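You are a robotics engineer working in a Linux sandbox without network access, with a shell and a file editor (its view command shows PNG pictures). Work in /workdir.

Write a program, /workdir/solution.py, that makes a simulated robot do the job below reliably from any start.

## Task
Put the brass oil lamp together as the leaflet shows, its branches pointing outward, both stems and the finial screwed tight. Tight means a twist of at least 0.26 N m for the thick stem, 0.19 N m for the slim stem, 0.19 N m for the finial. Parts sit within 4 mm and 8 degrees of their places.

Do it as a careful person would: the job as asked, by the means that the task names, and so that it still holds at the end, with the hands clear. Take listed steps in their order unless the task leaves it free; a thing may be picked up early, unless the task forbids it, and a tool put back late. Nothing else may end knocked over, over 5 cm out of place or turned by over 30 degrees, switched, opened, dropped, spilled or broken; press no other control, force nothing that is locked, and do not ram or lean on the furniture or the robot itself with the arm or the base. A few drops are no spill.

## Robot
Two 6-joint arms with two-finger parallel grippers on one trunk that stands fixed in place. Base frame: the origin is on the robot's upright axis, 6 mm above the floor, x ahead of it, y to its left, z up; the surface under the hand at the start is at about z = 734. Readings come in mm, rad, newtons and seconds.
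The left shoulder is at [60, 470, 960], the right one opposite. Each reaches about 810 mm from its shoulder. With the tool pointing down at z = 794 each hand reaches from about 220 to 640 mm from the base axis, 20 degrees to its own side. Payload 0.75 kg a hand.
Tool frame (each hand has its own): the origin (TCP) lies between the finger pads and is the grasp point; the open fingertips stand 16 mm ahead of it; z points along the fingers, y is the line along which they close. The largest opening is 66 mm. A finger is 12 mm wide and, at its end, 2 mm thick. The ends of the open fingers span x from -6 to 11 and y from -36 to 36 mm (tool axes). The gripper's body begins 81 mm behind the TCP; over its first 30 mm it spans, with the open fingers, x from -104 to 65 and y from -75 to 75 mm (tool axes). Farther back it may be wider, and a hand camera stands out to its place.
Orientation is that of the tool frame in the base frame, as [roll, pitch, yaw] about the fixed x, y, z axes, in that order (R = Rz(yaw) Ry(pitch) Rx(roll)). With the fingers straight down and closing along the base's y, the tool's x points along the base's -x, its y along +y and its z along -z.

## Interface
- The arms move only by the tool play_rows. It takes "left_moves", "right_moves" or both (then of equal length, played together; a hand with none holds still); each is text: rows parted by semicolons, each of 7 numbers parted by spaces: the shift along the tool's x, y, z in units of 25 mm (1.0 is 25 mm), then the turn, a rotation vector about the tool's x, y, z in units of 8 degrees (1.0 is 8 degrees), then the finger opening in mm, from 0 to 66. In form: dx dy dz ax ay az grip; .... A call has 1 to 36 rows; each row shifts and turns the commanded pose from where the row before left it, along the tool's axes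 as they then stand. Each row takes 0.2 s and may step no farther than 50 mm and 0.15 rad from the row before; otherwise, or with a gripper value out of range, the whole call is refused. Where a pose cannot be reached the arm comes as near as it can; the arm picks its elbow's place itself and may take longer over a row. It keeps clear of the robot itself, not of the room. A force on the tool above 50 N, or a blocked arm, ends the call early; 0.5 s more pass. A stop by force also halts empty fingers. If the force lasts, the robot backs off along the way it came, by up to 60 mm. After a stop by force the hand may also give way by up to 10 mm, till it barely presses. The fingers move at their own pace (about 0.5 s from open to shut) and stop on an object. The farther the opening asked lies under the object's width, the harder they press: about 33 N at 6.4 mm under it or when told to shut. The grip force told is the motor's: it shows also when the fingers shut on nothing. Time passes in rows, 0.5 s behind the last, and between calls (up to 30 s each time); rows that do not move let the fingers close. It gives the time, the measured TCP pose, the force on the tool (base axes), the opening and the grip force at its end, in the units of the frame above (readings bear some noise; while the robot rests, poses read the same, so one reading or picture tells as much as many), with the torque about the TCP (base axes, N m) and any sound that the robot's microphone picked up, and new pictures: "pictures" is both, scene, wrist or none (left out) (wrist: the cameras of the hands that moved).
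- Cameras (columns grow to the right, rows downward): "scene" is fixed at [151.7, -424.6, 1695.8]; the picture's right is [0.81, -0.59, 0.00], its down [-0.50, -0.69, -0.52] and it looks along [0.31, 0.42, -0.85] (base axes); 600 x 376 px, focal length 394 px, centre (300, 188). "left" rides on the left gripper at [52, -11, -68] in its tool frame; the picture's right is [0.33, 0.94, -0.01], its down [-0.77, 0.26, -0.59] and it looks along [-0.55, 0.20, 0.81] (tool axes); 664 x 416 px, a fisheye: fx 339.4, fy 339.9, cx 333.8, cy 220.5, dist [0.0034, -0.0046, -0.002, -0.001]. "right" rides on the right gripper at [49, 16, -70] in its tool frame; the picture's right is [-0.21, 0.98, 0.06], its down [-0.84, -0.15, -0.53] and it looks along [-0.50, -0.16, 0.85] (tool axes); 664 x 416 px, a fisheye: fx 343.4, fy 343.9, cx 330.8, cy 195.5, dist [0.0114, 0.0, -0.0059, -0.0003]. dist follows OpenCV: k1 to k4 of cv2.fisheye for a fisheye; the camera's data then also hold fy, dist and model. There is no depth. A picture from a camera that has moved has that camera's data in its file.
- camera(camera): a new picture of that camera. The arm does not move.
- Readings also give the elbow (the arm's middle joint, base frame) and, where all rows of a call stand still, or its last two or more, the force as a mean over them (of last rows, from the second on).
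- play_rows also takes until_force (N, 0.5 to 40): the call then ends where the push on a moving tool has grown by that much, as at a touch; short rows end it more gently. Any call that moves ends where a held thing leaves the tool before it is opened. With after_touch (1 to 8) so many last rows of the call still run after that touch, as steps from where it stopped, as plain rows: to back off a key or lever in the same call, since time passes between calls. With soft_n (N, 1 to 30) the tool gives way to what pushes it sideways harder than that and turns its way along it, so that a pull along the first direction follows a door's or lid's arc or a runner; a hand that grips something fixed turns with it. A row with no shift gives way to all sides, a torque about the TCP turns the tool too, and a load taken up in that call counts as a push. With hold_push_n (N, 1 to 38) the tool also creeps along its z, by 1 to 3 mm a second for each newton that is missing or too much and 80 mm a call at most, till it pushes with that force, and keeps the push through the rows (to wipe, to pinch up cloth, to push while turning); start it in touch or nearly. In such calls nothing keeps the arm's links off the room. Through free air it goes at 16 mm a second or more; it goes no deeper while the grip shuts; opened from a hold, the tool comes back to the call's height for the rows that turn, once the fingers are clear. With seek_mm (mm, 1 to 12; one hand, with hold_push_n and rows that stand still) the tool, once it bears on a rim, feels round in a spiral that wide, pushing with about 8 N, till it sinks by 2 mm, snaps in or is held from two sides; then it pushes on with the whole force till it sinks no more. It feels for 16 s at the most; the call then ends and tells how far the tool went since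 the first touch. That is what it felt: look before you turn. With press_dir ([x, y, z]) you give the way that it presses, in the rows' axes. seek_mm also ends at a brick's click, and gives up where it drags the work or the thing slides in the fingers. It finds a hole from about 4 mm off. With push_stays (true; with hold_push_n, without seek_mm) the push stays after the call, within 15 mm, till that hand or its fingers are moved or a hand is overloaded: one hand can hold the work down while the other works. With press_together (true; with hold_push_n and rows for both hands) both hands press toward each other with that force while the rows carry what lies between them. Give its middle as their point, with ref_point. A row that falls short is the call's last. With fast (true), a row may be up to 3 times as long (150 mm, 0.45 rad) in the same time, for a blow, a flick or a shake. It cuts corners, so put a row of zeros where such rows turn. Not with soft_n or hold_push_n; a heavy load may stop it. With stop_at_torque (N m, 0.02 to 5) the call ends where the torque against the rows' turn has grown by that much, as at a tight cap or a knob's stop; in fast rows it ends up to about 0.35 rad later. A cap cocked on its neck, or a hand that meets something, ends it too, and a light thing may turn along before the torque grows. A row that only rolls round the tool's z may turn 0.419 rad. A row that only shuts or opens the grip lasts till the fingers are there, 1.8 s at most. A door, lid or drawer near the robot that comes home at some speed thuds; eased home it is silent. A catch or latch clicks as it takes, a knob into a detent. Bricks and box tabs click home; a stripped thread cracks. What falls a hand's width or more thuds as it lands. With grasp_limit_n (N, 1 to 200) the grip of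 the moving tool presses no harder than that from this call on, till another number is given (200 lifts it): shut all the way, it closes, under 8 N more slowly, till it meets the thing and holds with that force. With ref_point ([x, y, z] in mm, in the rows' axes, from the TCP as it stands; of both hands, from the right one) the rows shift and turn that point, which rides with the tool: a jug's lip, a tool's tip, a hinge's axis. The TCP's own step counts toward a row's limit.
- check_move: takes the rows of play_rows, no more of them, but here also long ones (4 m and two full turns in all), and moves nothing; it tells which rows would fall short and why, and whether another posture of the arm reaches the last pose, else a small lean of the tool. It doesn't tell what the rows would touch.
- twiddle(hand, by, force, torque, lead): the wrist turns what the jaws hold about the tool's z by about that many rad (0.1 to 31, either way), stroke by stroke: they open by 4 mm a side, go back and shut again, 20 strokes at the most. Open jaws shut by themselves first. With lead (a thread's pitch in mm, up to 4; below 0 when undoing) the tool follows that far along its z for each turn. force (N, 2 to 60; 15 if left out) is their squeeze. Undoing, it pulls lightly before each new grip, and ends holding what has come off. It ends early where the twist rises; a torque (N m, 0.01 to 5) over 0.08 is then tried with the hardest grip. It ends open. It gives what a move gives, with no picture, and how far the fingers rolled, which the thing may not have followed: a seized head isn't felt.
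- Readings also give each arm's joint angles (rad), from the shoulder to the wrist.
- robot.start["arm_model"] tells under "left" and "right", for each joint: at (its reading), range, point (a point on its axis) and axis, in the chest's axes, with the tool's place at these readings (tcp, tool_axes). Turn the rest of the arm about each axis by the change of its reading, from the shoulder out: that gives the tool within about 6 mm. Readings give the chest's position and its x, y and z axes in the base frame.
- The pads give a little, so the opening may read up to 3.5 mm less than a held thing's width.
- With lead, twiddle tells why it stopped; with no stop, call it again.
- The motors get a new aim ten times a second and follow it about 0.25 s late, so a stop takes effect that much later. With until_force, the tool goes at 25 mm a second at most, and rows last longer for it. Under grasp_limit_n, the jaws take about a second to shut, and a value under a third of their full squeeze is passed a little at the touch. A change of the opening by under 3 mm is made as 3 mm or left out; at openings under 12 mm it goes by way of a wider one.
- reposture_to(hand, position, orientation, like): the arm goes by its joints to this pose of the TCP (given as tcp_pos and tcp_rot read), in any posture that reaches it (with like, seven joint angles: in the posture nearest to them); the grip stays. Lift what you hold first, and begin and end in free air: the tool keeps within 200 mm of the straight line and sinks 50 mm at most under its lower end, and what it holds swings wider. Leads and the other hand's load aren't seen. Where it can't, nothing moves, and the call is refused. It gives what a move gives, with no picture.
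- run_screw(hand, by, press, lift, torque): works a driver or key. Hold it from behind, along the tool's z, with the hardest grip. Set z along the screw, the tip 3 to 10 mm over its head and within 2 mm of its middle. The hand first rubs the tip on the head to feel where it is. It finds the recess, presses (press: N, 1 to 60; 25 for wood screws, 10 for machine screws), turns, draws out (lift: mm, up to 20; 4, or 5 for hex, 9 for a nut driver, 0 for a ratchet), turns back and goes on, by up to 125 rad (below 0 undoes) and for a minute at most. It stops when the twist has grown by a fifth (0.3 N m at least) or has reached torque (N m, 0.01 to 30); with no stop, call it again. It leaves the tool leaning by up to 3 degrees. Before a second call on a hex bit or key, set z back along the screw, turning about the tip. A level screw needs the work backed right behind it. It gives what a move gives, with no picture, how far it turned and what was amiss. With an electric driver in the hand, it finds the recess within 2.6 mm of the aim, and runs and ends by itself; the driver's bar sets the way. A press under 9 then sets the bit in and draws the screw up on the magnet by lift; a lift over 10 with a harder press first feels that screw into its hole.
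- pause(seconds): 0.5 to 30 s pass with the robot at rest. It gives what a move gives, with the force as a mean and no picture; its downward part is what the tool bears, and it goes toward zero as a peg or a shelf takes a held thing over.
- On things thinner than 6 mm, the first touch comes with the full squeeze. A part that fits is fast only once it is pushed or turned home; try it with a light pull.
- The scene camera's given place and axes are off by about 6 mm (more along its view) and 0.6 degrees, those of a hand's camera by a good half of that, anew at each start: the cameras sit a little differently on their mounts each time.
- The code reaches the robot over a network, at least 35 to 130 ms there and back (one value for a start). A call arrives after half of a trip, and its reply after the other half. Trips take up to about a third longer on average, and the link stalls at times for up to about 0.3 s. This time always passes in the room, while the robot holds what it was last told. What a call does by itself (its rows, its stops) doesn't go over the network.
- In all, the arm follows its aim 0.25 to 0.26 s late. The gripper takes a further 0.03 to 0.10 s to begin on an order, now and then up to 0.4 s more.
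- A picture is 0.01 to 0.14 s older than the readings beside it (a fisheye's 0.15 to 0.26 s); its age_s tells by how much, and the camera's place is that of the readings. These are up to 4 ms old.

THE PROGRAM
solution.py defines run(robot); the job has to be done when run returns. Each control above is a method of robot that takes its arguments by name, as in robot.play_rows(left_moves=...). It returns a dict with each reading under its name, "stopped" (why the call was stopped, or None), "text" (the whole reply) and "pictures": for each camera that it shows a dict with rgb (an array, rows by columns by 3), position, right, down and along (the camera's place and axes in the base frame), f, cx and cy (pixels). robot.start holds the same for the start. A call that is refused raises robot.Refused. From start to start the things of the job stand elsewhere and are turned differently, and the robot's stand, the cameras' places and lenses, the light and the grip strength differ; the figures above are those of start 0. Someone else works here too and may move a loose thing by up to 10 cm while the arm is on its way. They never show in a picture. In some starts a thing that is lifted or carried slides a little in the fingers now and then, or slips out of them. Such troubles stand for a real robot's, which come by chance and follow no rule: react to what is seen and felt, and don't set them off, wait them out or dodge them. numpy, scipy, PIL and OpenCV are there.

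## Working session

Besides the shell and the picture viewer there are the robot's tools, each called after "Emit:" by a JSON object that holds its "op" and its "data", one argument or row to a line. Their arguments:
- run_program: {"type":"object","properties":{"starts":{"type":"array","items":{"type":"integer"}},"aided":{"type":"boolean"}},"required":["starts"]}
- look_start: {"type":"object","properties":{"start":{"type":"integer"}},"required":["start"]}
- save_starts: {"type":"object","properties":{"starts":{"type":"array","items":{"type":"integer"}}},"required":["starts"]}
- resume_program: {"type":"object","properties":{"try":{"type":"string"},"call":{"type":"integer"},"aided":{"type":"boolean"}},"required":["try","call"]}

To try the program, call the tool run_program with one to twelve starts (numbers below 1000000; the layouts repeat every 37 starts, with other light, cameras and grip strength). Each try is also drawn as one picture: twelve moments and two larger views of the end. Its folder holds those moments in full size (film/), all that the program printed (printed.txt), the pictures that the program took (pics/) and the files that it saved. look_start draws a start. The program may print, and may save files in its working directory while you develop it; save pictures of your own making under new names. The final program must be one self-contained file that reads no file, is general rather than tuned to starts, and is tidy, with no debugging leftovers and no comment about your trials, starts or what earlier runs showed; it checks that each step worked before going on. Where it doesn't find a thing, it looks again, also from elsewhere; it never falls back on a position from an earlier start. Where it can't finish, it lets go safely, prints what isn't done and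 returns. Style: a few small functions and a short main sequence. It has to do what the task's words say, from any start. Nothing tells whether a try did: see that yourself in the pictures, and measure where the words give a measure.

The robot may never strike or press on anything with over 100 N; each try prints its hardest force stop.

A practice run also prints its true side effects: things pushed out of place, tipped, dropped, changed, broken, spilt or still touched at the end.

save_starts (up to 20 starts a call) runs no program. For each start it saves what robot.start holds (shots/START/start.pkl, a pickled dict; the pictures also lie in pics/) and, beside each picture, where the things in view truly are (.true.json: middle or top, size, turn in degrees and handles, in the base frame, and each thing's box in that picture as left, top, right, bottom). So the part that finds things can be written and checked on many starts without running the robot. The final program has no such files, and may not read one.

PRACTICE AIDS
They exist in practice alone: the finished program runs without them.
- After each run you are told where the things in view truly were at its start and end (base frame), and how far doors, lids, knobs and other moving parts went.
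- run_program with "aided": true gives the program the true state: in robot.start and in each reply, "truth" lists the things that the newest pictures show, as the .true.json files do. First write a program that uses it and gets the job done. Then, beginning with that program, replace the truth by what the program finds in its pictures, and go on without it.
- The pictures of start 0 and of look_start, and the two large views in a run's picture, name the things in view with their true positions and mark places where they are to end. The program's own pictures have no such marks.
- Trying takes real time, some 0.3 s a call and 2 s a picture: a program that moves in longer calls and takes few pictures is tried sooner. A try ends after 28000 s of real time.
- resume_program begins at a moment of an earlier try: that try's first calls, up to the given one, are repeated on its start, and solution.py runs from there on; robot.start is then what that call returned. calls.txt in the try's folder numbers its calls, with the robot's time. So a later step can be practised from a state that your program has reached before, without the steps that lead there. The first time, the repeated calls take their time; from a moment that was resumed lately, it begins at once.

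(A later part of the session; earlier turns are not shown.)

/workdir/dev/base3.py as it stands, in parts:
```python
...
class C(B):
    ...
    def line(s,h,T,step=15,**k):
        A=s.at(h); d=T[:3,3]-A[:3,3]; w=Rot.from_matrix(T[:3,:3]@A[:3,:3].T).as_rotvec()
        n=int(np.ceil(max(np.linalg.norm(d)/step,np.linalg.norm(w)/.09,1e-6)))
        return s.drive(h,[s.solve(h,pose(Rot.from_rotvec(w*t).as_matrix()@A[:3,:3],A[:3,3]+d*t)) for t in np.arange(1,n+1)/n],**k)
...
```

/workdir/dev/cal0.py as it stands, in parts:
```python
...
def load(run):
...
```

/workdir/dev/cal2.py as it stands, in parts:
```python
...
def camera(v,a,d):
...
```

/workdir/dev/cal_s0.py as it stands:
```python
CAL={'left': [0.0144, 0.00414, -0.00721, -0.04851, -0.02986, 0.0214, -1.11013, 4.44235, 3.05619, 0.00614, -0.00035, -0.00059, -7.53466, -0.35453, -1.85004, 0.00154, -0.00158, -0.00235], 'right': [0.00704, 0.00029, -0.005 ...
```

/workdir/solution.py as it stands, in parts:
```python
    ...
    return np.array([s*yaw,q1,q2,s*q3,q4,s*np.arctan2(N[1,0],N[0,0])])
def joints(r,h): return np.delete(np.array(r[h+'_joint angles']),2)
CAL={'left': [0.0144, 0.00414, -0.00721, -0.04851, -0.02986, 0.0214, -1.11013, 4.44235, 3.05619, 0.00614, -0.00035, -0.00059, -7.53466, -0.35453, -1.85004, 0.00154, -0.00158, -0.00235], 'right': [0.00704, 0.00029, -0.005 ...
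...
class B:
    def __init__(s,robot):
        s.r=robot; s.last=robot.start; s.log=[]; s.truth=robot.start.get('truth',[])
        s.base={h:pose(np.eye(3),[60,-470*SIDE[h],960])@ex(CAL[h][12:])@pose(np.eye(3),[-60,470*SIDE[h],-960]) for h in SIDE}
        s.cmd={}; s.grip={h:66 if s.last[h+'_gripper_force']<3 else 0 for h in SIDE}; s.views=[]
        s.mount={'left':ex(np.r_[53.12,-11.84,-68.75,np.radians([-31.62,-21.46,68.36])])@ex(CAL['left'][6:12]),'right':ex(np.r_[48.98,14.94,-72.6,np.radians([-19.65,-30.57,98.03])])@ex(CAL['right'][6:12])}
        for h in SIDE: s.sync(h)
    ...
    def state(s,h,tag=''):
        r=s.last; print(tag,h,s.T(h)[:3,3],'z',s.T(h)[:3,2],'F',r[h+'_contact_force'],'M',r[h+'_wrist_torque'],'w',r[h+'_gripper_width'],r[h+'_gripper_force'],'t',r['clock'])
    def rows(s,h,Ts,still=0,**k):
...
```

View /workdir/tmp/m.png

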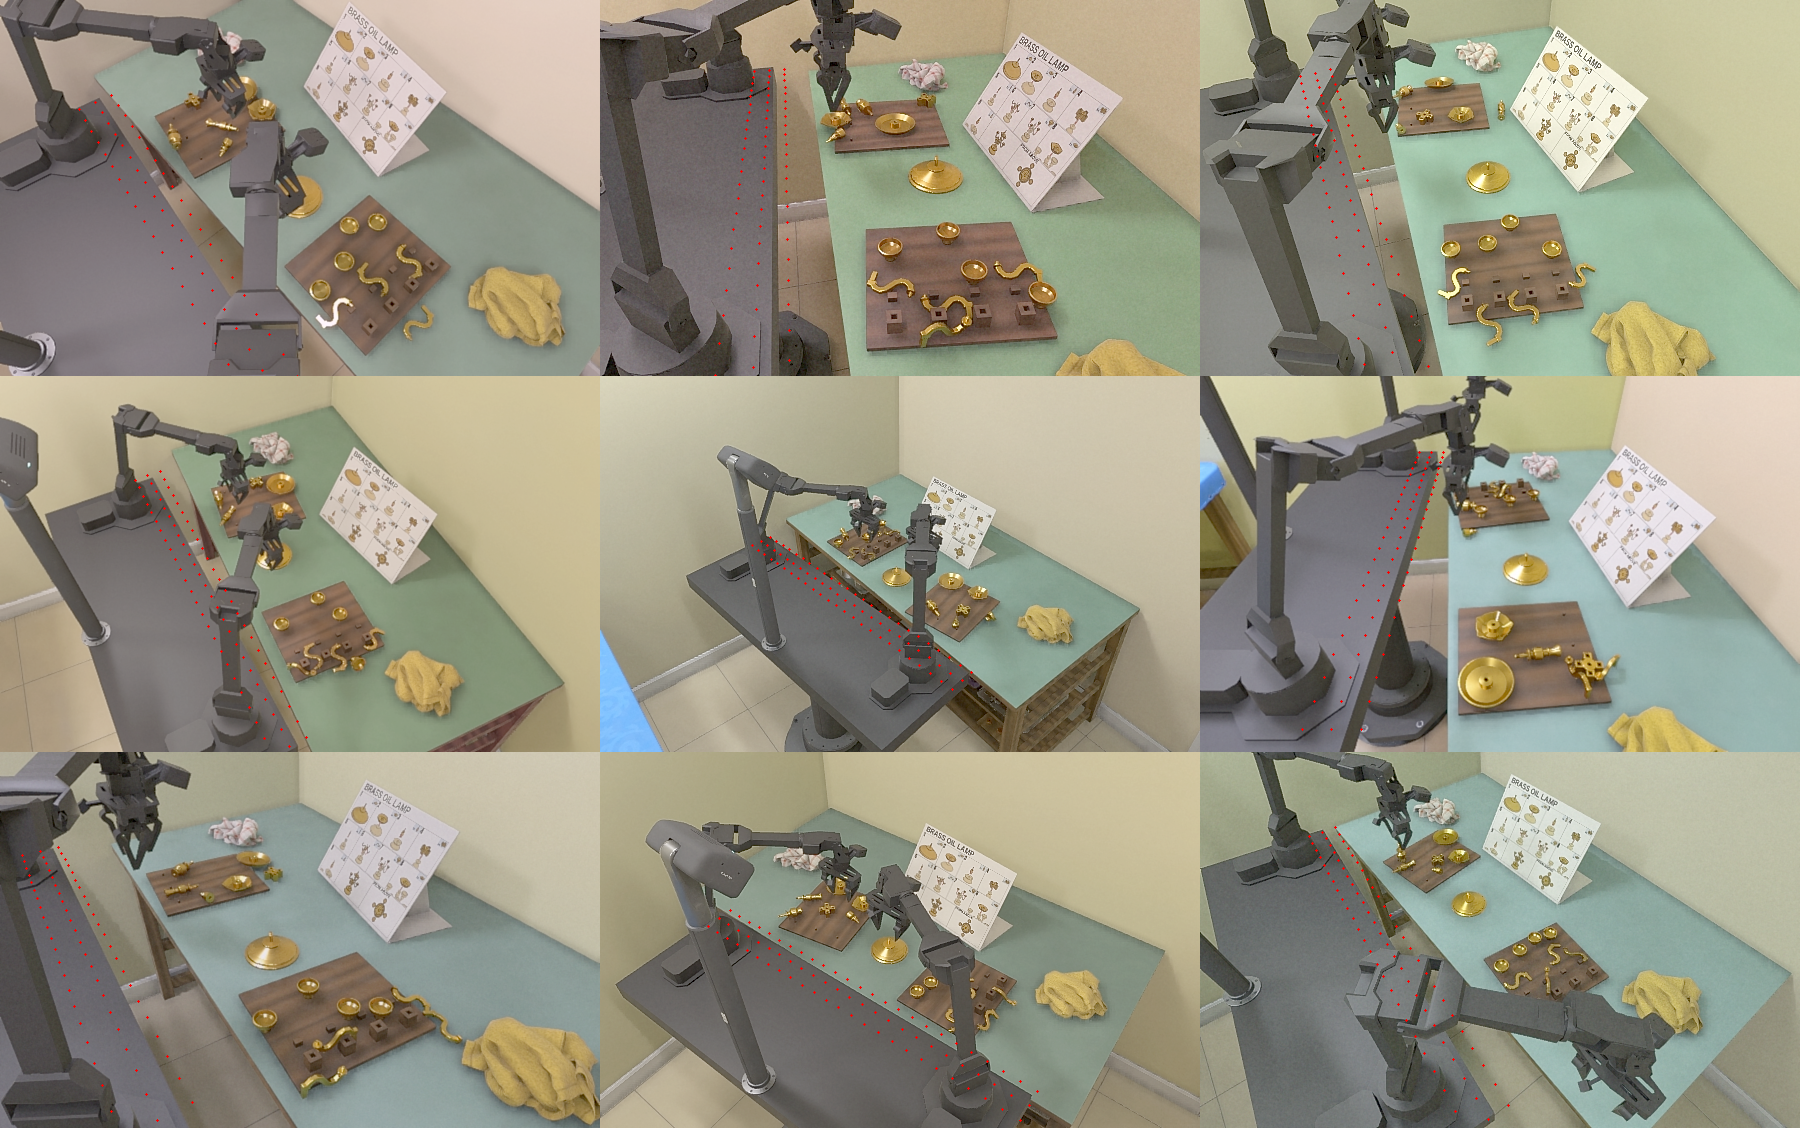

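```bash
cd /workdir && mkdir -p src
cat > src/a_math.py <<'E'
import cv2
import numpy as np
from scipy import ndimage
from scipy.spatial.transform import Rotation

# ---------------------------------------------------------------- geometry (mm, rad)

X, Y, Z = np.eye(3)
inv = np.linalg.inv


class Trouble(Exception):
    """A step did not go as planned."""


def norm(v):
    return np.sqrt(np.einsum('...i,...i', v, v))


def unit(v):
    v = np.asarray(v, float)
    return v / (norm(v)[..., None] + 1e-12)


def pose(rotation=np.eye(3), at=(0, 0, 0)):
    rotation, at = np.asarray(rotation), np.asarray(at)
    T = np.zeros(np.broadcast_shapes(rotation.shape[:-2], at.shape[:-1]) + (4, 4))
    T[..., :3, :3], T[..., :3, 3], T[..., 3, 3] = rotation, at, 1
    return T


def shift(by):
    return pose(at=by)


def turn(axis, angle):
    """Poses turned about the coordinate axis 0, 1 or 2."""
    T = pose(at=np.zeros(np.shape(angle) + (3,)))
    i, j = (axis + 1) % 3, (axis + 2) % 3
    T[..., i, i] = T[..., j, j] = np.cos(angle)
    T[..., j, i], T[..., i, j] = np.sin(angle), -np.sin(angle)
    return T


def from_twist(v):
    v = np.array(v, float)
    return pose(Rotation.from_rotvec(v[..., 3:]).as_matrix(), v[..., :3])


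def to_twist(T):
    return np.concatenate([T[..., :3, 3], Rotation.from_matrix(T[..., :3, :3]).as_rotvec()], -1)


def frame(at, z, y):
    """Poses with the given z axis and a y axis as near to y as can be."""
    z = unit(z)
    x = unit(np.cross(y, z))
    return pose(np.stack(np.broadcast_arrays(x, np.cross(z, x), z), -1), at)


def apply(T, points):
    """Points (n, 3) moved by one pose or by each of many."""
    points = np.asarray(points, float)
    if points.ndim == 1:
        return T[..., :3, :3] @ points + T[..., :3, 3]
    return points @ np.swapaxes(T[..., :3, :3], -1, -2) + T[..., None, :3, 3]


def between(A, B, step):
    """Poses on the straight way from A (left out) to B."""
    v = to_twist(inv(A) @ B)
    n = int(np.ceil(max(norm(v[:3]) / step, norm(v[3:]) / 0.09, 1e-6)))
    return A @ from_twist(np.arange(1, n + 1)[:, None] / n * v)


def grid(*axes):
    return np.stack(np.meshgrid(*axes, indexing='ij'), -1).reshape(-1, len(axes))


def circle(n):
    return np.arange(n) * 2 * np.pi / n
E
cat > src/b_arm.py <<'E'
# ---------------------------------------------------------------- the arms

JOINT_AXES = (2, 1, 1, 2, 1, 2)
LINKS = ((0, 0, 0), (0, 0, 0), (59.55, 0, 300), (0, 0, 200), (0, 0, 100), (0, 0, 199.7))
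JOINT_LOW = np.array([-1.75, -1.0, 0.36, -2.3, 0.2, -2.95])
JOINT_HIGH = np.array([1.75, 1.19, 2.7, 2.3, 2.14, 2.95])
PLAY = np.array([3.5, 10, 6, 2, 2, 5]) * 1e-3
SOFTNESS = 1e-3 / np.array([100, 265, 227, 70, 70, 10])
SAG = np.array([0, 2.7, 2.1, 8, 8, 30]) * 1e-6
LINK_WEIGHTS = ((1, (20, 0, 200), 7.8), (2, (0, 0, 120), 3.9), (3, (0, 0, 50), 3.9),
                (4, (0, 0, 50), 2.0), (5, (-10, 0, -100), 5.9))


class Kinematics:
    """One arm's links, with the errors of its joint readings, base and camera mount."""

    def __init__(self, name):
        self.name = name
        side = -1 if name == 'left' else 1
        self.signs = np.array([side, 1, 1, side, 1, side])
        self.shoulder = np.array([60, -470 * side, 960.0])
        self.set_errors(np.zeros(18))

    def set_errors(self, errors):
        self.errors = errors
        self.base = shift(self.shoulder) @ from_twist(errors[12:])

    def frames(self, q, true=True):
        T = self.base if true else shift(self.shoulder)
        q = (q + self.errors[:6] * true) * self.signs
        out = []
        for k in range(6):
            step = turn(JOINT_AXES[k], q[..., k])
            step[..., :3, 3] = LINKS[k]
            T = T @ step
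            out.append(T)
        return out

    def forward(self, q, true=True):
        return self.frames(q, true)[-1]

    def inverse(self, T, true=True):
        """Joint readings for tool poses; NaN beyond the reach."""
        T = inv(self.base if true else shift(self.shoulder)) @ T
        wrist = T[..., :3, 3] - LINKS[5][2] * T[..., :3, 2]
        upper, lower, crook = np.hypot(59.55, 300), 300, np.arctan2(59.55, 300)
        with np.errstate(invalid='ignore'):
            bend = np.arccos((norm(wrist) ** 2 - upper ** 2 - lower ** 2) / (2 * upper * lower))
        yaw = np.arctan2(wrist[..., 1], wrist[..., 0])
        lift = np.arccos(wrist[..., 2] / norm(wrist)) - crook
        lift = lift - np.arctan2(lower * np.sin(bend), upper + lower * np.cos(bend))
        M = turn(1, -lift - bend - crook) @ turn(2, -yaw) @ T
        twist, pitch = np.arctan2(M[..., 1, 2], M[..., 0, 2]), np.arccos(np.clip(M[..., 2, 2], -1, 1))
        M = turn(1, -pitch) @ turn(2, -twist) @ M
        q = np.stack([yaw, lift, bend + crook, twist, pitch, np.arctan2(M[..., 1, 0], M[..., 0, 0])], -1)
        return q * self.signs - self.errors[:6] * true

    def jacobian(self, q, link=5, point=(0, 0, 0)):
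        """Shift and turn of a point on a link for each joint's turn: (..., joint, 6)."""
        frames = self.frames(q)
        at = apply(frames[link], point)
        rows = []
        for k, T in enumerate(frames):
            axis = T[..., :3, JOINT_AXES[k]] * self.signs[k] * (k <= link)
            rows.append(np.concatenate([np.cross(axis, at - T[..., :3, 3]), axis], -1))
        return np.stack(rows, -2)


def in_range(q):
    return ((q > JOINT_LOW) & (q < JOINT_HIGH)).all(-1)


class Arm(Kinematics):
    """Drives one soft arm, aiming ahead of its sag, its load and its joints' friction."""

    def __init__(self, name, robot):
        super().__init__(name)
        self.robot = robot
        self.read(robot.start)
        self.grip, self.load = 66 if self.squeeze < 3 else 0, 0.0
        self.lean = np.zeros(6)
        self.relax()

    def read(self, reply):
        get = lambda key: reply[f'{self.name}_{key}']
        self.told = pose(Rotation.from_euler('xyz', get('tcp_rot')).as_matrix(), get('tcp_pos'))
        coarse, fine = np.delete(get('joint angles'), 2), self.inverse(self.told, False)
        self.q = fine if np.abs(fine - coarse).max() < 0.01 else coarse
        self.width, self.squeeze = get('gripper_width'), get('gripper_force')
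        self.torque = np.array(get('wrist_torque'))
        return reply

    @property
    def tool(self):
        return self.forward(self.q)

    def lead(self, q, push=0.0):
        """How far the joints' aim has to lie from q for the arm to stay there and push down."""
        weight = sum(w * self.jacobian(q, link, at)[..., 2] for link, at, w in LINK_WEIGHTS)
        return SAG * weight + SOFTNESS * self.jacobian(q)[..., 2] * (self.load - push)

    def relax(self):
        """In free air the readings show where the aim is."""
        self.goal = self.q
        self.aim = self.q + self.lead(self.q) + PLAY * self.lean

    def play(self, aims, **options):
        poses = self.forward(np.vstack([self.aim, aims]), False)
        steps = to_twist(inv(poses[:-1]) @ poses[1:]) / np.repeat([25, np.radians(8)], 3)
        rows = [' '.join(f'{v:.5f}' for v in (*step, self.grip)) for step in steps]
        self.aim = aims[-1]
        for first in range(0, len(rows), 36):
            moves = {self.name + '_moves': ';'.join(rows[first:first + 36])}
            reply = self.read(self.robot.play_rows(**moves, **options))
            if reply['stopped']:
                self.goal = self.aim = self.q
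                return reply['stopped']

    def follow(self, path, push=0.0, free=True, rest=1, **options):
        path = np.array(path)
        aims = path + self.lead(path, np.reshape(push, (-1, 1)))
        for aim, q in zip(aims, path):
            self.lean = np.clip(self.lean + (q - self.goal) / 0.0015, -1, 1)
            self.goal = q
            aim += PLAY * self.lean
        stopped = self.play(np.vstack([aims] + [aims[-1]] * rest), **options)
        if free and not stopped:
            self.relax()
        return stopped

    def go(self, *waypoints):
        path, last = [], self.goal
        for q in waypoints:
            probe = self.forward(np.linspace(last, q, 13))
            steps = to_twist(inv(probe[:-1]) @ probe[1:])
            count = 12 * max(norm(steps[:, :3]).max() / 35, norm(steps[:, 3:]).max() / 0.115)
            path.extend(np.linspace(last, q, int(count) + 2)[1:])
            last = q
        return self.follow(path, rest=2)

    def slide(self, T, step=15, **options):
        path = self.inverse(between(self.forward(self.goal), T, step))
        if np.isnan(path).any():
            raise Trouble('out of reach')
        return self.follow(path, **options)

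    def jaws(self, width, **options):
        self.grip = width
        return self.play(np.array([self.aim] * 2), **options)
E
cat > dev/exp.py <<'E'
import pickle
np.set_printoptions(precision=2, suppress=True, linewidth=170)
class Spy:
    def __init__(s, robot): s.r=robot; s.start=s.last=robot.start; s.Refused=robot.Refused; s.truth=robot.start.get('truth',[]); s.views=[]; s.say=False
    def __getattr__(s, name):
        def call(**k):
            r=getattr(s.r,name)(**k)
            if 'left_tcp_pos' in r: s.last=r
            if r['stopped']: print('STOP',r['stopped'])
            if s.say or name=='twiddle' or 'sound' in r['text']: print('  >>',name,' | '.join(l for l in r['text'].split('\n') if not l.startswith(('left_','right_','chest','left joints','right joints','clock'))))
            if r.get('pictures'): s.truth=r.get('truth')
            return r
        return call
def camT(c):
    u,_,vt=np.linalg.svd(np.array([c['right'],c['down'],c['along']]).T); return pose(u@vt,c['position'])
MOUNT={'left':from_twist(np.r_[53.12,-11.84,-68.75,np.radians([-31.62,-21.46,68.36])]),'right':from_twist(np.r_[48.98,14.94,-72.6,np.radians([-19.65,-30.57,98.03])])}
def pic(a):
    r=spy.camera(camera=a.name); c=r['pictures'][a.name]
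    spy.views.append(dict(h=a.name,c=c,T=a.tool@inv(a.told)@camT(c)@from_twist(a.errors[6:12]),tools={g.name:g.tool for g in (L,R)},q={g.name:g.q for g in (L,R)},truth=r.get('truth'),last={k:v for k,v in spy.last.items() if k!='pictures'}))
def thing(name,near=None):
    S=[o for o in spy.truth if name in o['name']]
    return min(S,key=lambda o:np.linalg.norm(np.array(o['centre'][:2])-near)) if near is not None else S[0] if S else None
def show(*names):
    for o in spy.truth:
        if any(n in o['name'] for n in names): print('   ',o['name'],o['centre'],o['yaw'],o['tilt'],o['foot_top_z'])
def state(a,tag=''):
    r=spy.last; h=a.name; print(tag,h[0],a.tool[:3,3],'z',a.tool[:3,2],'q5 %.3f'%a.q[5],'F',r[h+'_contact_force'],'M',r[h+'_wrist_torque'],'w',a.width,a.squeeze,'t',r['clock'])
def up(T,d): return shift([0,0,d])@T
def goto(a,T):
    q=a.inverse(T); assert in_range(q),q; return a.go(q)
def look(a,at,d,dist):
    Ts=frame(np.array(at)-dist*unit(d),d,[.3,1,.1])@turn(2,circle(32))@inv(MOUNT[a.name]@from_twist(a.errors[6:12])); q=a.inverse(Ts)
    low=apply(Ts,[[0,36,16],[0,-36,16],[65,75,-81],[65,-75,-81],[-104,30,-81],[-104,-30,-81],[0,0,-260]])[...,2].min(-1)
    c=np.where(in_range(q)&(low>790),np.abs(q-a.q).sum(-1),99)
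    if c.min()==99: print('no view'); return
    a.go(q[c.argmin()]); pic(a)
def run(robot):
    global spy,L,R
    spy=Spy(robot); L,R=Arm('left',spy),Arm('right',spy)
    for a in (L,R): a.set_errors(np.array(CAL[a.name])); a.relax()
    try: main()
    finally: pickle.dump(spy.views,open('views.pkl','wb'))
E
cat > dev/mk.sh <<'E'
cat > tmp/main.py; cat src/a_math.py src/b_arm.py dev/cal_s0.py dev/exp.py tmp/main.py > solution.py
E
sh dev/mk.sh <<'E'
def err(a,T):
    A=a.tool; return np.r_[A[:3,3]-T[:3,3],1000*Rotation.from_matrix(A[:3,:3]@T[:3,:3].T).as_rotvec()]
def main():
    goto(R,frame([380,-400,950],-Z,Y))
    log=[]
    for p,yaw in (([360,60,830],-.8),([380,70,960],.5),([500,380,830],2.)):
        T=frame(p,-Z,[-np.sin(yaw),np.cos(yaw),0]); goto(L,up(T,40)); g=L.inverse(T)
        way=np.sign(g-L.inverse(up(T,10))); back=-way*(PLAY+.006)
        print('way',way,(g-L.inverse(up(T,10)))*1000,'back',L.forward(g+back)[:3,3]-T[:3,3])
        for i in range(10):
            L.follow([g+back,g+back,g+back*.6,g+back*.3,g],free=i in(0,6,7,8,9),rest=1)
            print(i,err(L,T),(L.q-g)*1000)
        for i in range(3):
            L.slide(up(L.tool,-3),step=1.5,free=False); print(' down',err(L,T),(L.q-L.goal)*1000)
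        for i in range(3):
            L.play(np.array([L.aim])); print(' still',err(L,T))
E
```

```text
(no output)
```

Emit:
{"op": "run_program", "data": {
  "starts": [0],
  "aided": true
}}

```text
start 0: the program ran to its end; ended at 84 s after 52 calls; force stops 0; side effects: none; picture: runs/010_start0/film.png
truly, at the start (base frame, mm): lamp foot middle [482.0, 23.0, 766.0], turned -68.0 degrees; drip dish middle [561.0, 451.0, 757.0], turned 36.0 degrees; lamp hub middle [417.0, 498.0, 759.0], turned -95.0 degrees; spouted oil dish middle [569.0, 333.0, 757.0], turned -70.0 degrees; lamp branch middle [359.0, -287.0, 752.0], turned 5.0 degrees; oil cup middle [357.0, -231.0, 763.0], turned -176.0 degrees; lamp branch middle [484.0, -286.0, 753.0], turned -79.0 degrees; oil cup middle [448.0, -210.0, 763.0], turned 23.0 degrees; lamp branch middle [498.0, -422.0, 741.0], turned 178.0 degrees; oil cup middle [522.0, -144.0, 763.0], turned 25.0 degrees; lamp branch middle [584.0, -301.0, 753.0], turned 83.0 degrees; oil cup middle [587.0, -180.0, 763.0], turned -43.0 degrees; thick stem middle [298.0, 405.0, 765.0], turned 165.0 degrees; slim stem middle [439.0, 349.0, 760.0], turned 37.0 degrees; finial middle [397.0, 276.0, 758.0], turned -60.0 degrees; stem board middle [439.0, 381.0, 746.0], turned -92.0 degrees
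truly, at the end (base frame, mm): lamp foot middle [482.0, 23.0, 766.0], turned -68.0 degrees; drip dish middle [561.0, 451.0, 757.0], turned 36.0 degrees; lamp hub middle [417.0, 498.0, 759.0], turned -95.0 degrees; spouted oil dish middle [569.0, 333.0, 757.0], turned -70.0 degrees; lamp branch middle [359.0, -287.0, 752.0], turned 5.0 degrees; oil cup middle [357.0, -231.0, 763.0], turned -176.0 degrees; lamp branch middle [484.0, -286.0, 753.0], turned -79.0 degrees; oil cup middle [448.0, -210.0, 763.0], turned 23.0 degrees; lamp branch middle [498.0, -422.0, 741.0], turned 178.0 degrees; oil cup middle [522.0, -144.0, 763.0], turned 25.0 degrees; lamp branch middle [584.0, -301.0, 753.0], turned 83.0 degrees; oil cup middle [587.0, -180.0, 763.0], turned -43.0 degrees; thick stem middle [298.0, 405.0, 765.0], turned 165.0 degrees; slim stem middle [439.0, 349.0, 760.0], turned 37.0 degrees; finial middle [397.0, 276.0, 758.0], turned -60.0 degrees; stem board middle [439.0, 381.0, 746.0], turned -92.0 degrees
  1.37  31.     0.   -32.36  -0.03] back [ 5.49  3.53 11.9 ]
0 [ 1.33 -0.95  1.45 -6.86 -3.99  0.33] [-1.31 -0.21 -4.46  1.28 -3.16 -1.02]
1 [-1.31  1.78 -2.96  7.5   6.97  2.52] [-0.46 -0.07 10.03  0.63  0.26  2.01]
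2 [-0.55 -0.25 -2.42  4.07  2.88 -0.21] [ 1.28  4.24  0.77 -0.35 -0.03  1.07]
3 [-1.03  0.95 -0.48  5.31  0.21  1.86] [ 1.62 -2.27  5.53 -3.2   0.99  3.62]
4 [-0.56 -0.66 -0.6   2.41  1.04  5.05] [ 1.93  3.05 -3.26 -0.72  2.73  7.01]
5 [-1.33  0.55 -2.17 -0.97 -0.78  2.49] [  1.32  -6.17  17.88   0.02 -12.96   3.79]
6 [-1.33  0.75 -2.48  0.98  0.17 -0.52] [  1.27  -4.92  16.77  -0.49 -10.98   0.75]
7 [ 0.35  0.38  1.47 -3.04  3.65  3.32] [-2.84 -0.65 -3.77  4.76  4.39  0.29]
8 [-0.73  0.75 -1.79  6.38  0.69 -1.26] [ 1.55  0.53  5.05 -3.52 -0.22  0.45]
9 [ 0.92 -1.38  2.18 -4.56 -6.18 -2.57] [ 1.03  0.3  -7.78 -1.88  0.03 -1.44]
 down [ 0.34 -0.97 -1.73 -4.07 -4.81 -4.23] [ 0.09 -1.71  6.    0.76 -3.04 -1.62]
 down [ 0.25 -0.57 -3.04 -2.29 -3.88 -4.44] [-0.2  -0.34 -5.07 -0.42  7.38 -0.38]
 down [-0.14 -0.37 -6.55 -0.65 -2.96 -2.99] [ 0.47  0.01  1.68 -0.33  0.16  1.94]
 still [-0.14 -0.37 -6.55 -0.65 -2.96 -2.99]
 still [-0.14 -0.37 -6.55 -0.65 -2.96 -2.99]
 still [-0.14 -0.37 -6.55 -0.65 -2.96 -2.99]
way [ 1.  1.  1.  1. -1. -1.] [  0.04  17.15   8.46   0.03 -25.61  -0.02] back [ 5.63  4.71 10.44]
0 [ 0.8  -0.33  1.47 -0.12 -0.55 -0.04] [ 0.36 -0.48 -4.89  0.01  4.81  0.33]
1 [-0.4   0.38 -1.36  0.5   3.19 -3.27] [-0.69  2.91  0.15  0.15  0.17 -4.05]
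2 [ 0.69  0.28 -1.17 -1.34  2.31 -0.24] [-1.66  4.91 -4.22  2.07  1.31 -3.  ]
3 [ 1.1   1.47  0.59 -0.22 -2.66  0.77] [-3.5  -0.27 -1.8  -0.36 -0.57 -2.53]
4 [ 1.39  0.77 -0.14 -0.95 -0.79 -1.2 ] [-2.59  3.13 -5.06  0.91  0.98 -4.27]
5 [ 0.78  0.36 -1.25 -2.87 -1.57 -1.45] [-2.2   2.96 -0.41  2.97 -4.64 -5.23]
6 [-0.11  0.02 -2.33 -1.39 -3.04 -1.66] [ -0.33   1.97   5.62   0.93 -10.84  -2.49]
7 [ 0.6  -0.75  0.97 -0.24 -0.6   0.9 ] [ 1.29  0.01 -3.82  0.13  3.16  2.13]
8 [ 0.3   1.74  0.02 -0.1   5.05 -1.02] [-4.32  2.62 -4.76  1.23  7.08 -5.98]
9 [-0.29 -0.67  0.39  1.18 -2.15  3.73] [ 2.26 -2.15  2.32 -1.87 -2.04  6.98]
 down [-0.3  -0.68 -2.64 -0.63 -0.65  3.44] [-0.89  0.64 -1.02  2.46  1.49 -2.49]
 down [-0.2  -0.91 -5.46  0.7   1.15  1.27] [ 0.86  1.2  -2.92 -1.12  3.73 -0.7 ]
 down [-0.31 -1.12 -7.99 -0.21  3.01  1.07] [-0.06 -0.12 -1.65  1.5   3.42 -1.07]
 still [ 1.08 -1.27 -8.55 -1.89 -3.14  0.83]
 still [ 1.08 -1.27 -8.55 -1.89 -3.14  0.83]
 still [ 1.08 -1.27 -8.55 -1.89 -3.14  0.83]
```

```bash
cd /workdir && sh dev/mk.sh <<'E'
def main():
    goto(R,frame([380,-400,950],-Z,Y))
    log=[]
    T=frame([380,70,870],-Z,unit([400,320,0])); goto(L,up(T,40)); L.slide(T,step=5)
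    def do(tag,rows):
        r=L.read(spy.play_rows(left_moves=';'.join(' '.join('%.6f'%v for v in list(np.array(x)/[25,25,25,139.6,139.6,139.6])+[66]) for x in rows)))
        log.append((tag,np.sum(rows,0),to_twist(inv(T)@L.told)*[1,1,1,1e3,1e3,1e3],L.q.copy(),r['clock']))
    for i in range(30): do('z',[[0,0,.3,0,0,0]])
    for i in range(30): do('y',[[0,.3,0,0,0,0]])
    for i in range(30): do('x',[[.3,0,0,0,0,0]])
    for i in range(10): do('0',[[0,0,0,0,0,0]])
    for i in range(10): do('tiny',[[0,0,-.05,0,0,0],[0,0,.05,0,0,0]])
    for i in range(15): do('roll',[[0,0,0,0,0,50],[0,0,0,0,0,-50]])
    for i in range(15): do('updown',[[0,0,-15,0,0,0],[0,0,0,0,0,0]]+[[0,0,1.5,0,0,0]]*10)
    print(spy.last['text'])
    pickle.dump(log,open('log.pkl','wb'))
E
```

```text
(no output)
```

Emit:
{"op": "run_program", "data": {
  "starts": [0],
  "aided": true
}}

```text
start 0: the program ran to its end; ended at 154 s after 143 calls; force stops 0; side effects: none; picture: runs/011_start0/film.png
truly, at the start (base frame, mm): lamp foot middle [482.0, 23.0, 766.0], turned -68.0 degrees; drip dish middle [561.0, 451.0, 757.0], turned 36.0 degrees; lamp hub middle [417.0, 498.0, 759.0], turned -95.0 degrees; spouted oil dish middle [569.0, 333.0, 757.0], turned -70.0 degrees; lamp branch middle [359.0, -287.0, 752.0], turned 5.0 degrees; oil cup middle [357.0, -231.0, 763.0], turned -176.0 degrees; lamp branch middle [484.0, -286.0, 753.0], turned -79.0 degrees; oil cup middle [448.0, -210.0, 763.0], turned 23.0 degrees; lamp branch middle [498.0, -422.0, 741.0], turned 178.0 degrees; oil cup middle [522.0, -144.0, 763.0], turned 25.0 degrees; lamp branch middle [584.0, -301.0, 753.0], turned 83.0 degrees; oil cup middle [587.0, -180.0, 763.0], turned -43.0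 degrees; thick stem middle [298.0, 405.0, 765.0], turned 165.0 degrees; slim stem middle [439.0, 349.0, 760.0], turned 37.0 degrees; finial middle [397.0, 276.0, 758.0], turned -60.0 degrees; stem board middle [439.0, 381.0, 746.0], turned -92.0 degrees
truly, at the end (base frame, mm): lamp foot middle [482.0, 23.0, 766.0], turned -68.0 degrees; drip dish middle [561.0, 451.0, 757.0], turned 36.0 degrees; lamp hub middle [417.0, 498.0, 759.0], turned -95.0 degrees; spouted oil dish middle [569.0, 333.0, 757.0], turned -70.0 degrees; lamp branch middle [359.0, -287.0, 752.0], turned 5.0 degrees; oil cup middle [357.0, -231.0, 763.0], turned -176.0 degrees; lamp branch middle [484.0, -286.0, 753.0], turned -79.0 degrees; oil cup middle [448.0, -210.0, 763.0], turned 23.0 degrees; lamp branch middle [498.0, -422.0, 741.0], turned 178.0 degrees; oil cup middle [522.0, -144.0, 763.0], turned 25.0 degrees; lamp branch middle [584.0, -301.0, 753.0], turned 83.0 degrees; oil cup middle [587.0, -180.0, 763.0], turned -43.0 degrees; thick stem middle [298.0, 405.0, 765.0], turned 165.0 degrees; slim stem middle [439.0, 349.0, 760.0], turned 37.0 degrees; finial middle [397.0, 276.0, 758.0], turned -60.0 degrees; branch board middle [498.0, -249.0, 755.0], turned -85.0 degrees
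clock: 154.0
left_tcp_pos: [381.8, 88.1, 860.3]
left_tcp_rot: [-3.094, -0.04, 2.253]
left_contact_force: [1.9, -2.0, 0.7]
left_wrist_torque: [0.09, 0.05, -0.07]
left_gripper_width: 65.9
left_gripper_force: 0.0
left_joint angles: [0.852, 0.641, 0.0, 1.29, 0.047, 1.255, -0.052]
left_elbow: [209.0, 298.9, 1164.9]
right_tcp_pos: [379.5, -397.2, 950.3]
right_tcp_rot: [3.116, -0.021, -3.133]
right_contact_force: [5.5, 2.4, 0.1]
right_wrist_torque: [-0.07, 0.09, -0.06]
right_gripper_width: 65.9
right_gripper_force: 0.0
right_joint angles: [0.206, -0.024, 0.0, 1.976, 0.031, 1.208, 0.185]
right_elbow: [111.0, -458.9, 1261.1]
left joints allow a turn about the tool's z of: [2.967, -2.967]
chest position: [0.1, 0.1, 960.0]
chest axes: [[1.0, 0.0, 0.0], [0.0, 1.0, 0.0], [0.0, 0.0, 1.0]]
```

```bash
cd /workdir && cat > dev/plot.py <<'E'
import numpy as np, cv2
def plot(series,out='tmp/m.png',w=1500,h=150,names=None):
    ims=[]
    for k,S in enumerate(series):
        S=np.atleast_2d(np.array(S,float)); im=np.full((h,w,3),255,np.uint8); lo,hi=np.nanmin(S),np.nanmax(S)+1e-9
        for s,col in zip(S,[(200,0,0),(0,0,220),(0,150,0),(0,0,0)]):
            P=np.c_[60+np.arange(len(s))*(w-70)/len(s),h-8-(s-lo)/(hi-lo)*(h-16)].astype(int)
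            cv2.polylines(im,[P],False,col)
            for p in P: cv2.circle(im,tuple(map(int,p)),2,col,-1)
        cv2.putText(im,'%.2f'%hi,(0,14),0,.45,0); cv2.putText(im,'%.2f'%lo,(0,h-4),0,.45,0); cv2.putText(im,names[k] if names else str(k),(0,h//2),0,.45,(0,0,255)); im[-1]=0; ims.append(im)
    cv2.imwrite(out,np.vstack(ims))
E
python3 - <<'E'
import sys,pickle,numpy as np; sys.path.insert(0,'dev')
from plot import plot
L=pickle.load(open('runs/011_start0/log.pkl','rb'))
e=np.array([l[2] for l in L]); q=np.array([l[3] for l in L]); c=np.cumsum([l[1] for l in L],0)
plot([[e[:,k],c[:,k]] for k in range(3)]+[(q[:,k]-q[0,k])*1e3 for k in range(6)],h=125,names='x y z j0 j1 j2 j3 j4 j5'.split())
E
```

```text
(no output)
```

View /workdir/tmp/m.png

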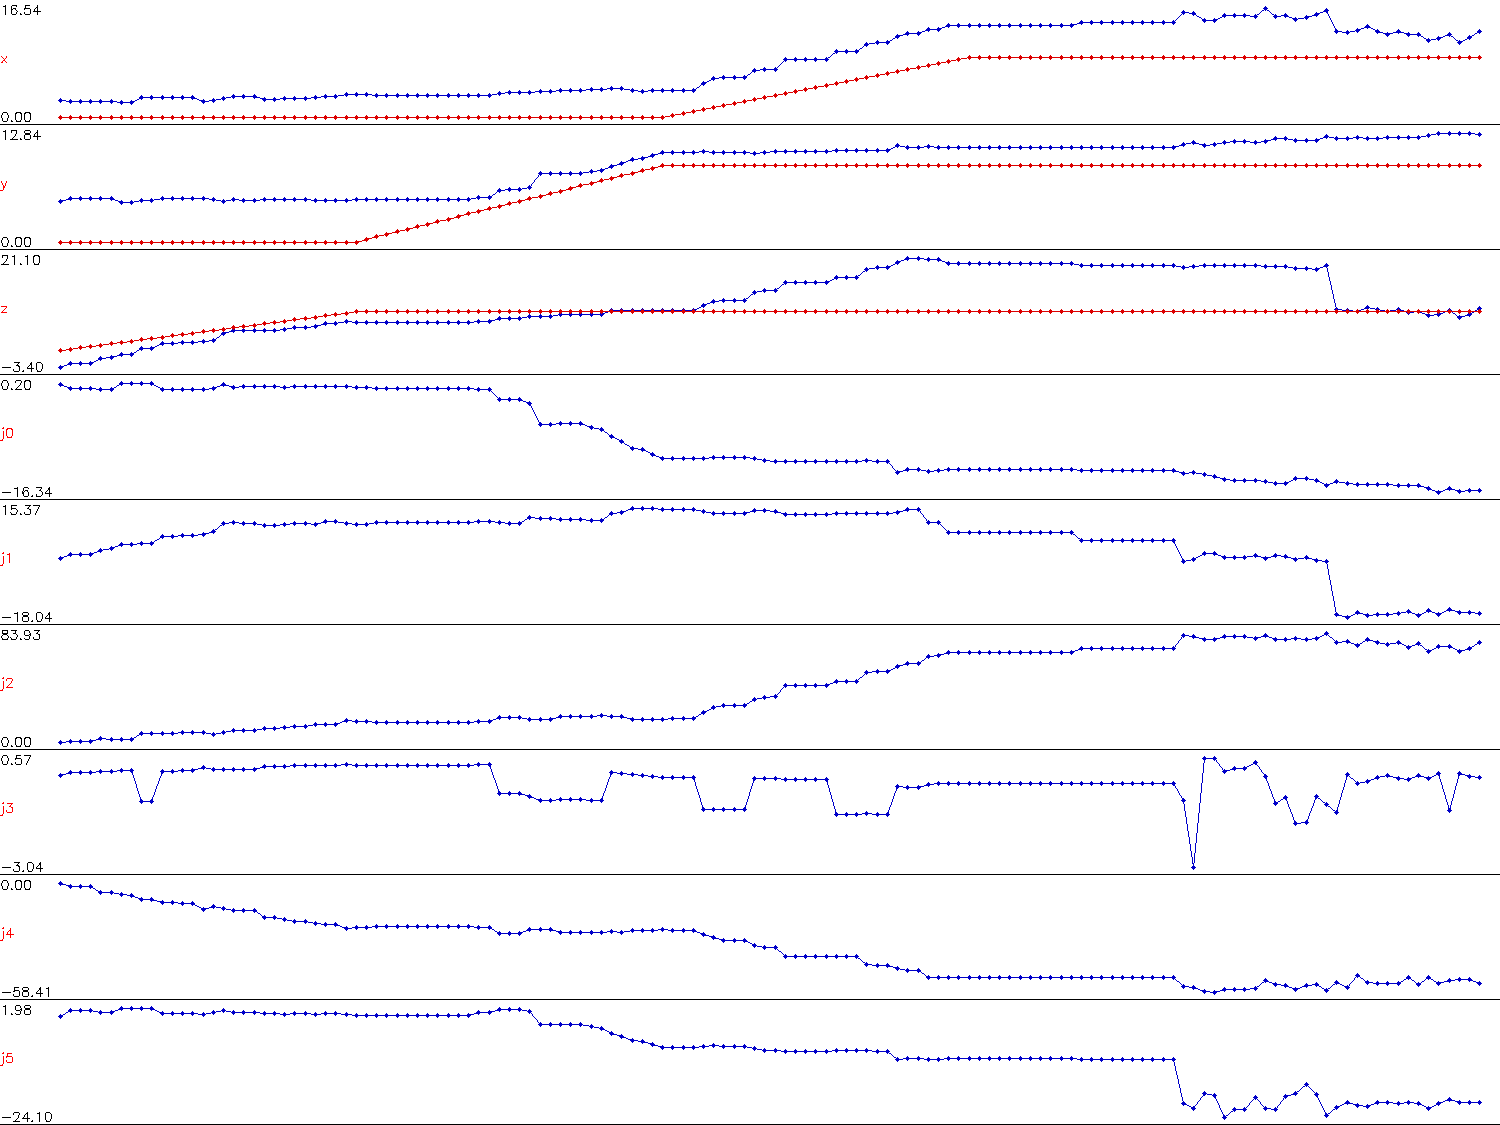

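```bash
cd /workdir
cat >> src/b_arm.py <<'E'

    def creep(self, T, point=(0, 0, 0), step=2.5):
        """Goes on to T in short steps; the wrist keeps a point of the tool on its line."""
        start, target = apply(self.tool, point), apply(T, point)
        way = -Z if abs(unit(target - start)[2]) > 0.93 else T[:3, 2]
        count = max(1, int(round((target - start) @ way / step)))
        for left in range(count, 0, -1):
            miss = target - apply(self.tool, point)
            due = target - apply(self.forward(self.goal), point)
            goal = self.inverse(shift(way * (due @ way) / left) @ self.forward(self.goal))
            if np.isnan(goal).any():
                raise Trouble('out of reach')
            across = np.eye(3) - np.outer(way, way)
            levers = across @ self.jacobian(self.q, point=point)[3:5, :3].T
            goal[3:5] += 0.8 * np.linalg.lstsq(levers, across @ miss, rcond=None)[0]
            self.lean[np.abs(goal - self.goal) < 2e-4] = 0
            stopped = self.follow([goal], free=False, rest=0)
            if stopped:
                return stopped
E
cat >> dev/exp.py <<'E'
def creep(a,T,point=(0,0,0),**k):
    f=a.follow; es=[]
    def g(*x,**y): r=f(*x,**y); es.append(apply(a.tool,point)-apply(T,point)); return r
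    a.follow=g; a.creep(T,point,**k); del a.follow
    print('  creep',' '.join('%.1f,%.1f,%.1f'%tuple(e) for e in es))
def reach(a,T,d=18):
    goto(a,up(T@shift([0,0,-50]),50)); a.slide(T@shift([0,0,-50])); a.slide(T@shift([0,0,-d]),8); creep(a,T,step=4)
E
sh dev/mk.sh <<'E'
def main():
    goto(R,frame([380,-400,950],-Z,Y))
    T=frame([482,23,798],[.2,-.2,-1],[1,1,0]); L.grip=40; goto(L,up(T,80)); pic(L); T[:2,3]=thing('foot')['centre'][:2]; reach(L,T)
    L.jaws(0); T2=T.copy(); T2[:2,3]=370,60; L.slide(T2,8,free=False); state(L,'moved'); L.goal=L.q; L.lean*=0; L.follow([L.q],free=False)
    L.jaws(40); L.slide(up(T2,100)); pic(L); show('foot'); f=np.array(thing('foot')['centre'])
    T=frame([561,451,770],-Z,Y); L.grip=45; goto(L,up(T,100)); pic(L); T[:2,3]=thing('drip')['centre'][:2]; reach(L,T)
    L.jaws(0); state(L,'grip'); G=inv(L.tool)@shift([*T[:2,3],747]); G[1,3]=0; L.load=4; L.slide(up(T,100)); pic(L); show('drip'); state(L)
    P=shift([f[0],f[1],798])@turn(2,-.8)@inv(G); goto(L,up(P,50)); L.slide(up(P,16),8); creep(L,up(P,-4),G[:3,3]); state(L)
    for i in range(5):
        L.slide(up(L.forward(L.goal),-5),2.5,free=False); state(L,'down')
    L.follow([L.q]*2,push=6,free=False); state(L,'push'); pic(L); show('drip','foot')
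    L.load=0; L.follow([L.q]*2,free=False); L.jaws(45); state(L,'open'); L.slide(up(L.tool,100)); pic(L); show('drip','foot')
    for d in ([1,-1,-.7],[0,-1,-.6],[-1,-1,-1]): look(L,f+[0,0,20],d,160)
    look(L,[298,405,765],-Z,200); o=thing('thick')
    a=np.radians(o['yaw']-90); e=np.array([np.cos(a),np.sin(a),0]); S=frame(np.array(o['centre'])-45.5*e,e,Z); c=apply(S,[0,0,31])
    best=None
    for sgn in(1,-1):
        zz=unit(-Z-.6*e); T=frame(c-6*zz,zz,sgn*np.cross(e,Z)); G=inv(T)@S
        if not in_range(L.inverse(T)): continue
        for yaw in circle(32):
            P=shift([520,130,734.5])@turn(2,yaw)@inv(G); q=L.inverse(P)
            if in_range(q) and q[4]>.4:
                cst=abs(q[3])+.2*abs(q[5])
                if best is None or cst<best[0]: best=(cst,T,yaw,q)
    _,T,yaw,q=best; print(q,L.inverse(T))
    L.grip=55; reach(L,T); L.jaws(0); state(L,'grip'); G=inv(L.tool)@S
    L.load=3; L.slide(up(T,120)); pic(L); show('thick'); print(apply(L.tool@G,[0,0,45.5]))
    P=shift([520,130,734.5])@turn(2,yaw)@inv(G); goto(L,up(P,100)); L.slide(up(P,10),10); creep(L,up(P,-4),G[:3,3]); state(L)
    L.load=0; L.follow([L.q]*2,free=False); L.jaws(55); L.slide(L.tool@shift([0,0,-60])); pic(L); show('thick')
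E
```

```text
(no output)
```

Emit:
{"op": "run_program", "data": {
  "starts": [0],
  "aided": true
}}

```text
start 0: the program ran to its end; ended at 117 s after 96 calls; force stops 1, the hardest at 50 N; side effects: none; picture: runs/012_start0/film.png
truly, at the start (base frame, mm): lamp foot middle [482.0, 23.0, 766.0], turned -68.0 degrees; drip dish middle [561.0, 451.0, 757.0], turned 36.0 degrees; lamp hub middle [417.0, 498.0, 759.0], turned -95.0 degrees; spouted oil dish middle [569.0, 333.0, 757.0], turned -70.0 degrees; lamp branch middle [359.0, -287.0, 752.0], turned 5.0 degrees; oil cup middle [357.0, -231.0, 763.0], turned -176.0 degrees; lamp branch middle [484.0, -286.0, 753.0], turned -79.0 degrees; oil cup middle [448.0, -210.0, 763.0], turned 23.0 degrees; lamp branch middle [498.0, -422.0, 741.0], turned 178.0 degrees; oil cup middle [522.0, -144.0, 763.0], turned 25.0 degrees; lamp branch middle [584.0, -301.0, 753.0], turned 83.0 degrees; oil cup middle [587.0, -180.0, 763.0], turned -43.0 degrees; thick stem middle [298.0, 405.0, 765.0], turned 165.0 degrees; slim stem middle [439.0, 349.0, 760.0], turned 37.0 degrees; finial middle [397.0, 276.0, 758.0], turned -60.0 degrees; stem board middle [439.0, 381.0, 746.0], turned -92.0 degrees
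truly, at the end (base frame, mm): lamp foot middle [386.0, 56.0, 766.0], turned -57.0 degrees; drip dish middle [387.0, 55.0, 780.0], turned -18.0 degrees; lamp hub middle [417.0, 498.0, 759.0], turned -95.0 degrees; spouted oil dish middle [569.0, 333.0, 757.0], turned -70.0 degrees; lamp branch middle [359.0, -287.0, 752.0], turned 5.0 degrees; oil cup middle [357.0, -231.0, 763.0], turned -176.0 degrees; lamp branch middle [484.0, -286.0, 753.0], turned -79.0 degrees; oil cup middle [448.0, -210.0, 763.0], turned 23.0 degrees; lamp branch middle [498.0, -422.0, 741.0], turned 178.0 degrees; oil cup middle [522.0, -144.0, 763.0], turned 25.0 degrees; lamp branch middle [584.0, -301.0, 753.0], turned 83.0 degrees; oil cup middle [587.0, -180.0, 763.0], turned -43.0 degrees; thick stem middle [521.0, 117.0, 780.0], turned 160.0 degrees; slim stem middle [439.0, 349.0, 761.0], turned 37.0 degrees; finial middle [397.0, 276.0, 758.0], turned -60.0 degrees; branch board middle [498.0, -249.0, 755.0], turned -85.0 degrees
 36.5
    drip dish [561.0, 450.0, 854.0] 36.0 1 [844.0, 865.0]
 l [560.41 451.6  866.18] z [-0.01  0.   -1.  ] q5 0.013 F [1.5, 0.7, -6.5] M [-0.03, -0.04, 0.01] w 27.7 33.3 t 38.7
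  creep 0.1,2.1,17.3 -0.7,-0.3,14.7 1.0,-0.7,13.8 1.0,-0.8,11.1 -0.4,0.3,8.0 -0.7,0.3,5.0 -0.9,0.6,4.5 -0.8,1.5,-1.9
 l [379.66  66.42 813.69] z [-0.   -0.02 -1.  ] q5 0.074 F [-2.9, 3.2, -0.6] M [0.05, 0.14, -0.05] w 27.7 33.0 t 50.2
down l [379.82  65.99 810.  ] z [-0.   -0.02 -1.  ] q5 0.073 F [-0.1, 2.0, 0.9] M [0.11, 0.14, -0.03] w 27.7 32.9 t 51.4
down l [379.9   65.48 804.77] z [-0.   -0.02 -1.  ] q5 0.073 F [-1.8, 2.3, 0.4] M [0.12, 0.1, -0.05] w 27.7 32.6 t 52.6
down l [380.06  65.35 800.79] z [-0.   -0.02 -1.  ] q5 0.072 F [-0.3, 1.3, -0.4] M [0.1, 0.1, -0.02] w 27.7 32.9 t 53.8
down l [380.02  65.32 795.7 ] z [-0.   -0.02 -1.  ] q5 0.072 F [-0.5, 1.2, 0.7] M [0.09, 0.12, 0.02] w 27.7 32.8 t 54.9
down l [380.01  65.62 792.49] z [-0.   -0.02 -1.  ] q5 0.073 F [0.1, 0.8, 2.2] M [0.18, 0.21, -0.01] w 27.7 33.1 t 56.3
push l [379.81  65.82 792.38] z [-0.   -0.02 -1.  ] q5 0.066 F [5.1, -7.2, 2.0] M [0.16, -0.15, 0.03] w 27.7 33.0 t 57.5
    lamp foot [381.0, 64.0, 766.0] -56.0 0 [734.0, 798.0]
    drip dish [381.0, 63.0, 780.0] -9.0 1 [769.0, 790.0]
open l [378.13  67.42 791.06] z [-0.   -0.02 -1.  ] q5 0.063 F [4.9, -5.8, -0.5] M [0.05, 0.0, -0.04] w 44.6 0.0 t 59.9
    lamp foot [381.0, 64.0, 766.0] -56.0 0 [734.0, 798.0]
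    drip dish [380.0, 64.0, 780.0] -9.0 0 [770.0, 789.0]
[ 0.92  1.1   1.07 -1.08  1.27 -1.08] [-0.1   0.35  2.42  0.84  0.78 -2.63]
  creep 1.8,7.5,11.7 0.3,5.0,8.9 0.6,2.3,4.1 -0.2,0.5,1.1
grip l [294.34 393.8  770.7 ] z [-0.13 -0.5  -0.86] q5 -2.627 F [-0.1, 0.9, 3.3] M [0.07, -0.14, 0.03] w 37.1 33.2 t 85.1
    thick stem [297.0, 405.0, 885.0] 164.0 90 [866.0, 903.0]
[297.95 404.89 884.08]
STOP stopped in row 1 (left hand): the force on the tool passed its limit at 50 N (the readings are from after the stop); the commanded pose is now the measured one
  creep 10.7,-1.7,57.0 5.6,5.8,50.1 5.2,5.7,44.3 2.8,3.6,33.3 0.9,1.7,30.4 0.2,-0.1,28.7 -0.1,-0.4,28.2 -0.1,-1.1,27.9 0.2,-1.4,28.4 0.2,-1.4,28.6 -0.2,-1.3,30.1 -0.2,-1.4,30.2 -1.1,-0.3,31.1 -0.2,-2.0,31.0 0.0,-2.0,32.5 -0.7,-1.5,33.0 -0.5,-1.9,34.7 -0.4,-2.1,35.0 -0.4,-2.1,36.3 -0.6,-1.4,37.8 -0.4,-1.9,38.9 -1.0,-2.2,39.8
 l [514.25 129.6  804.15] z [ 0.62  0.51 -0.6 ] q5 -1.042 F [0.5, -0.4, 2.6] M [-0.91, 0.75, -0.58] w 37.1 32.9 t 112.8
    thick stem [521.0, 117.0, 780.0] 160.0 0 [734.0, 826.0]
```

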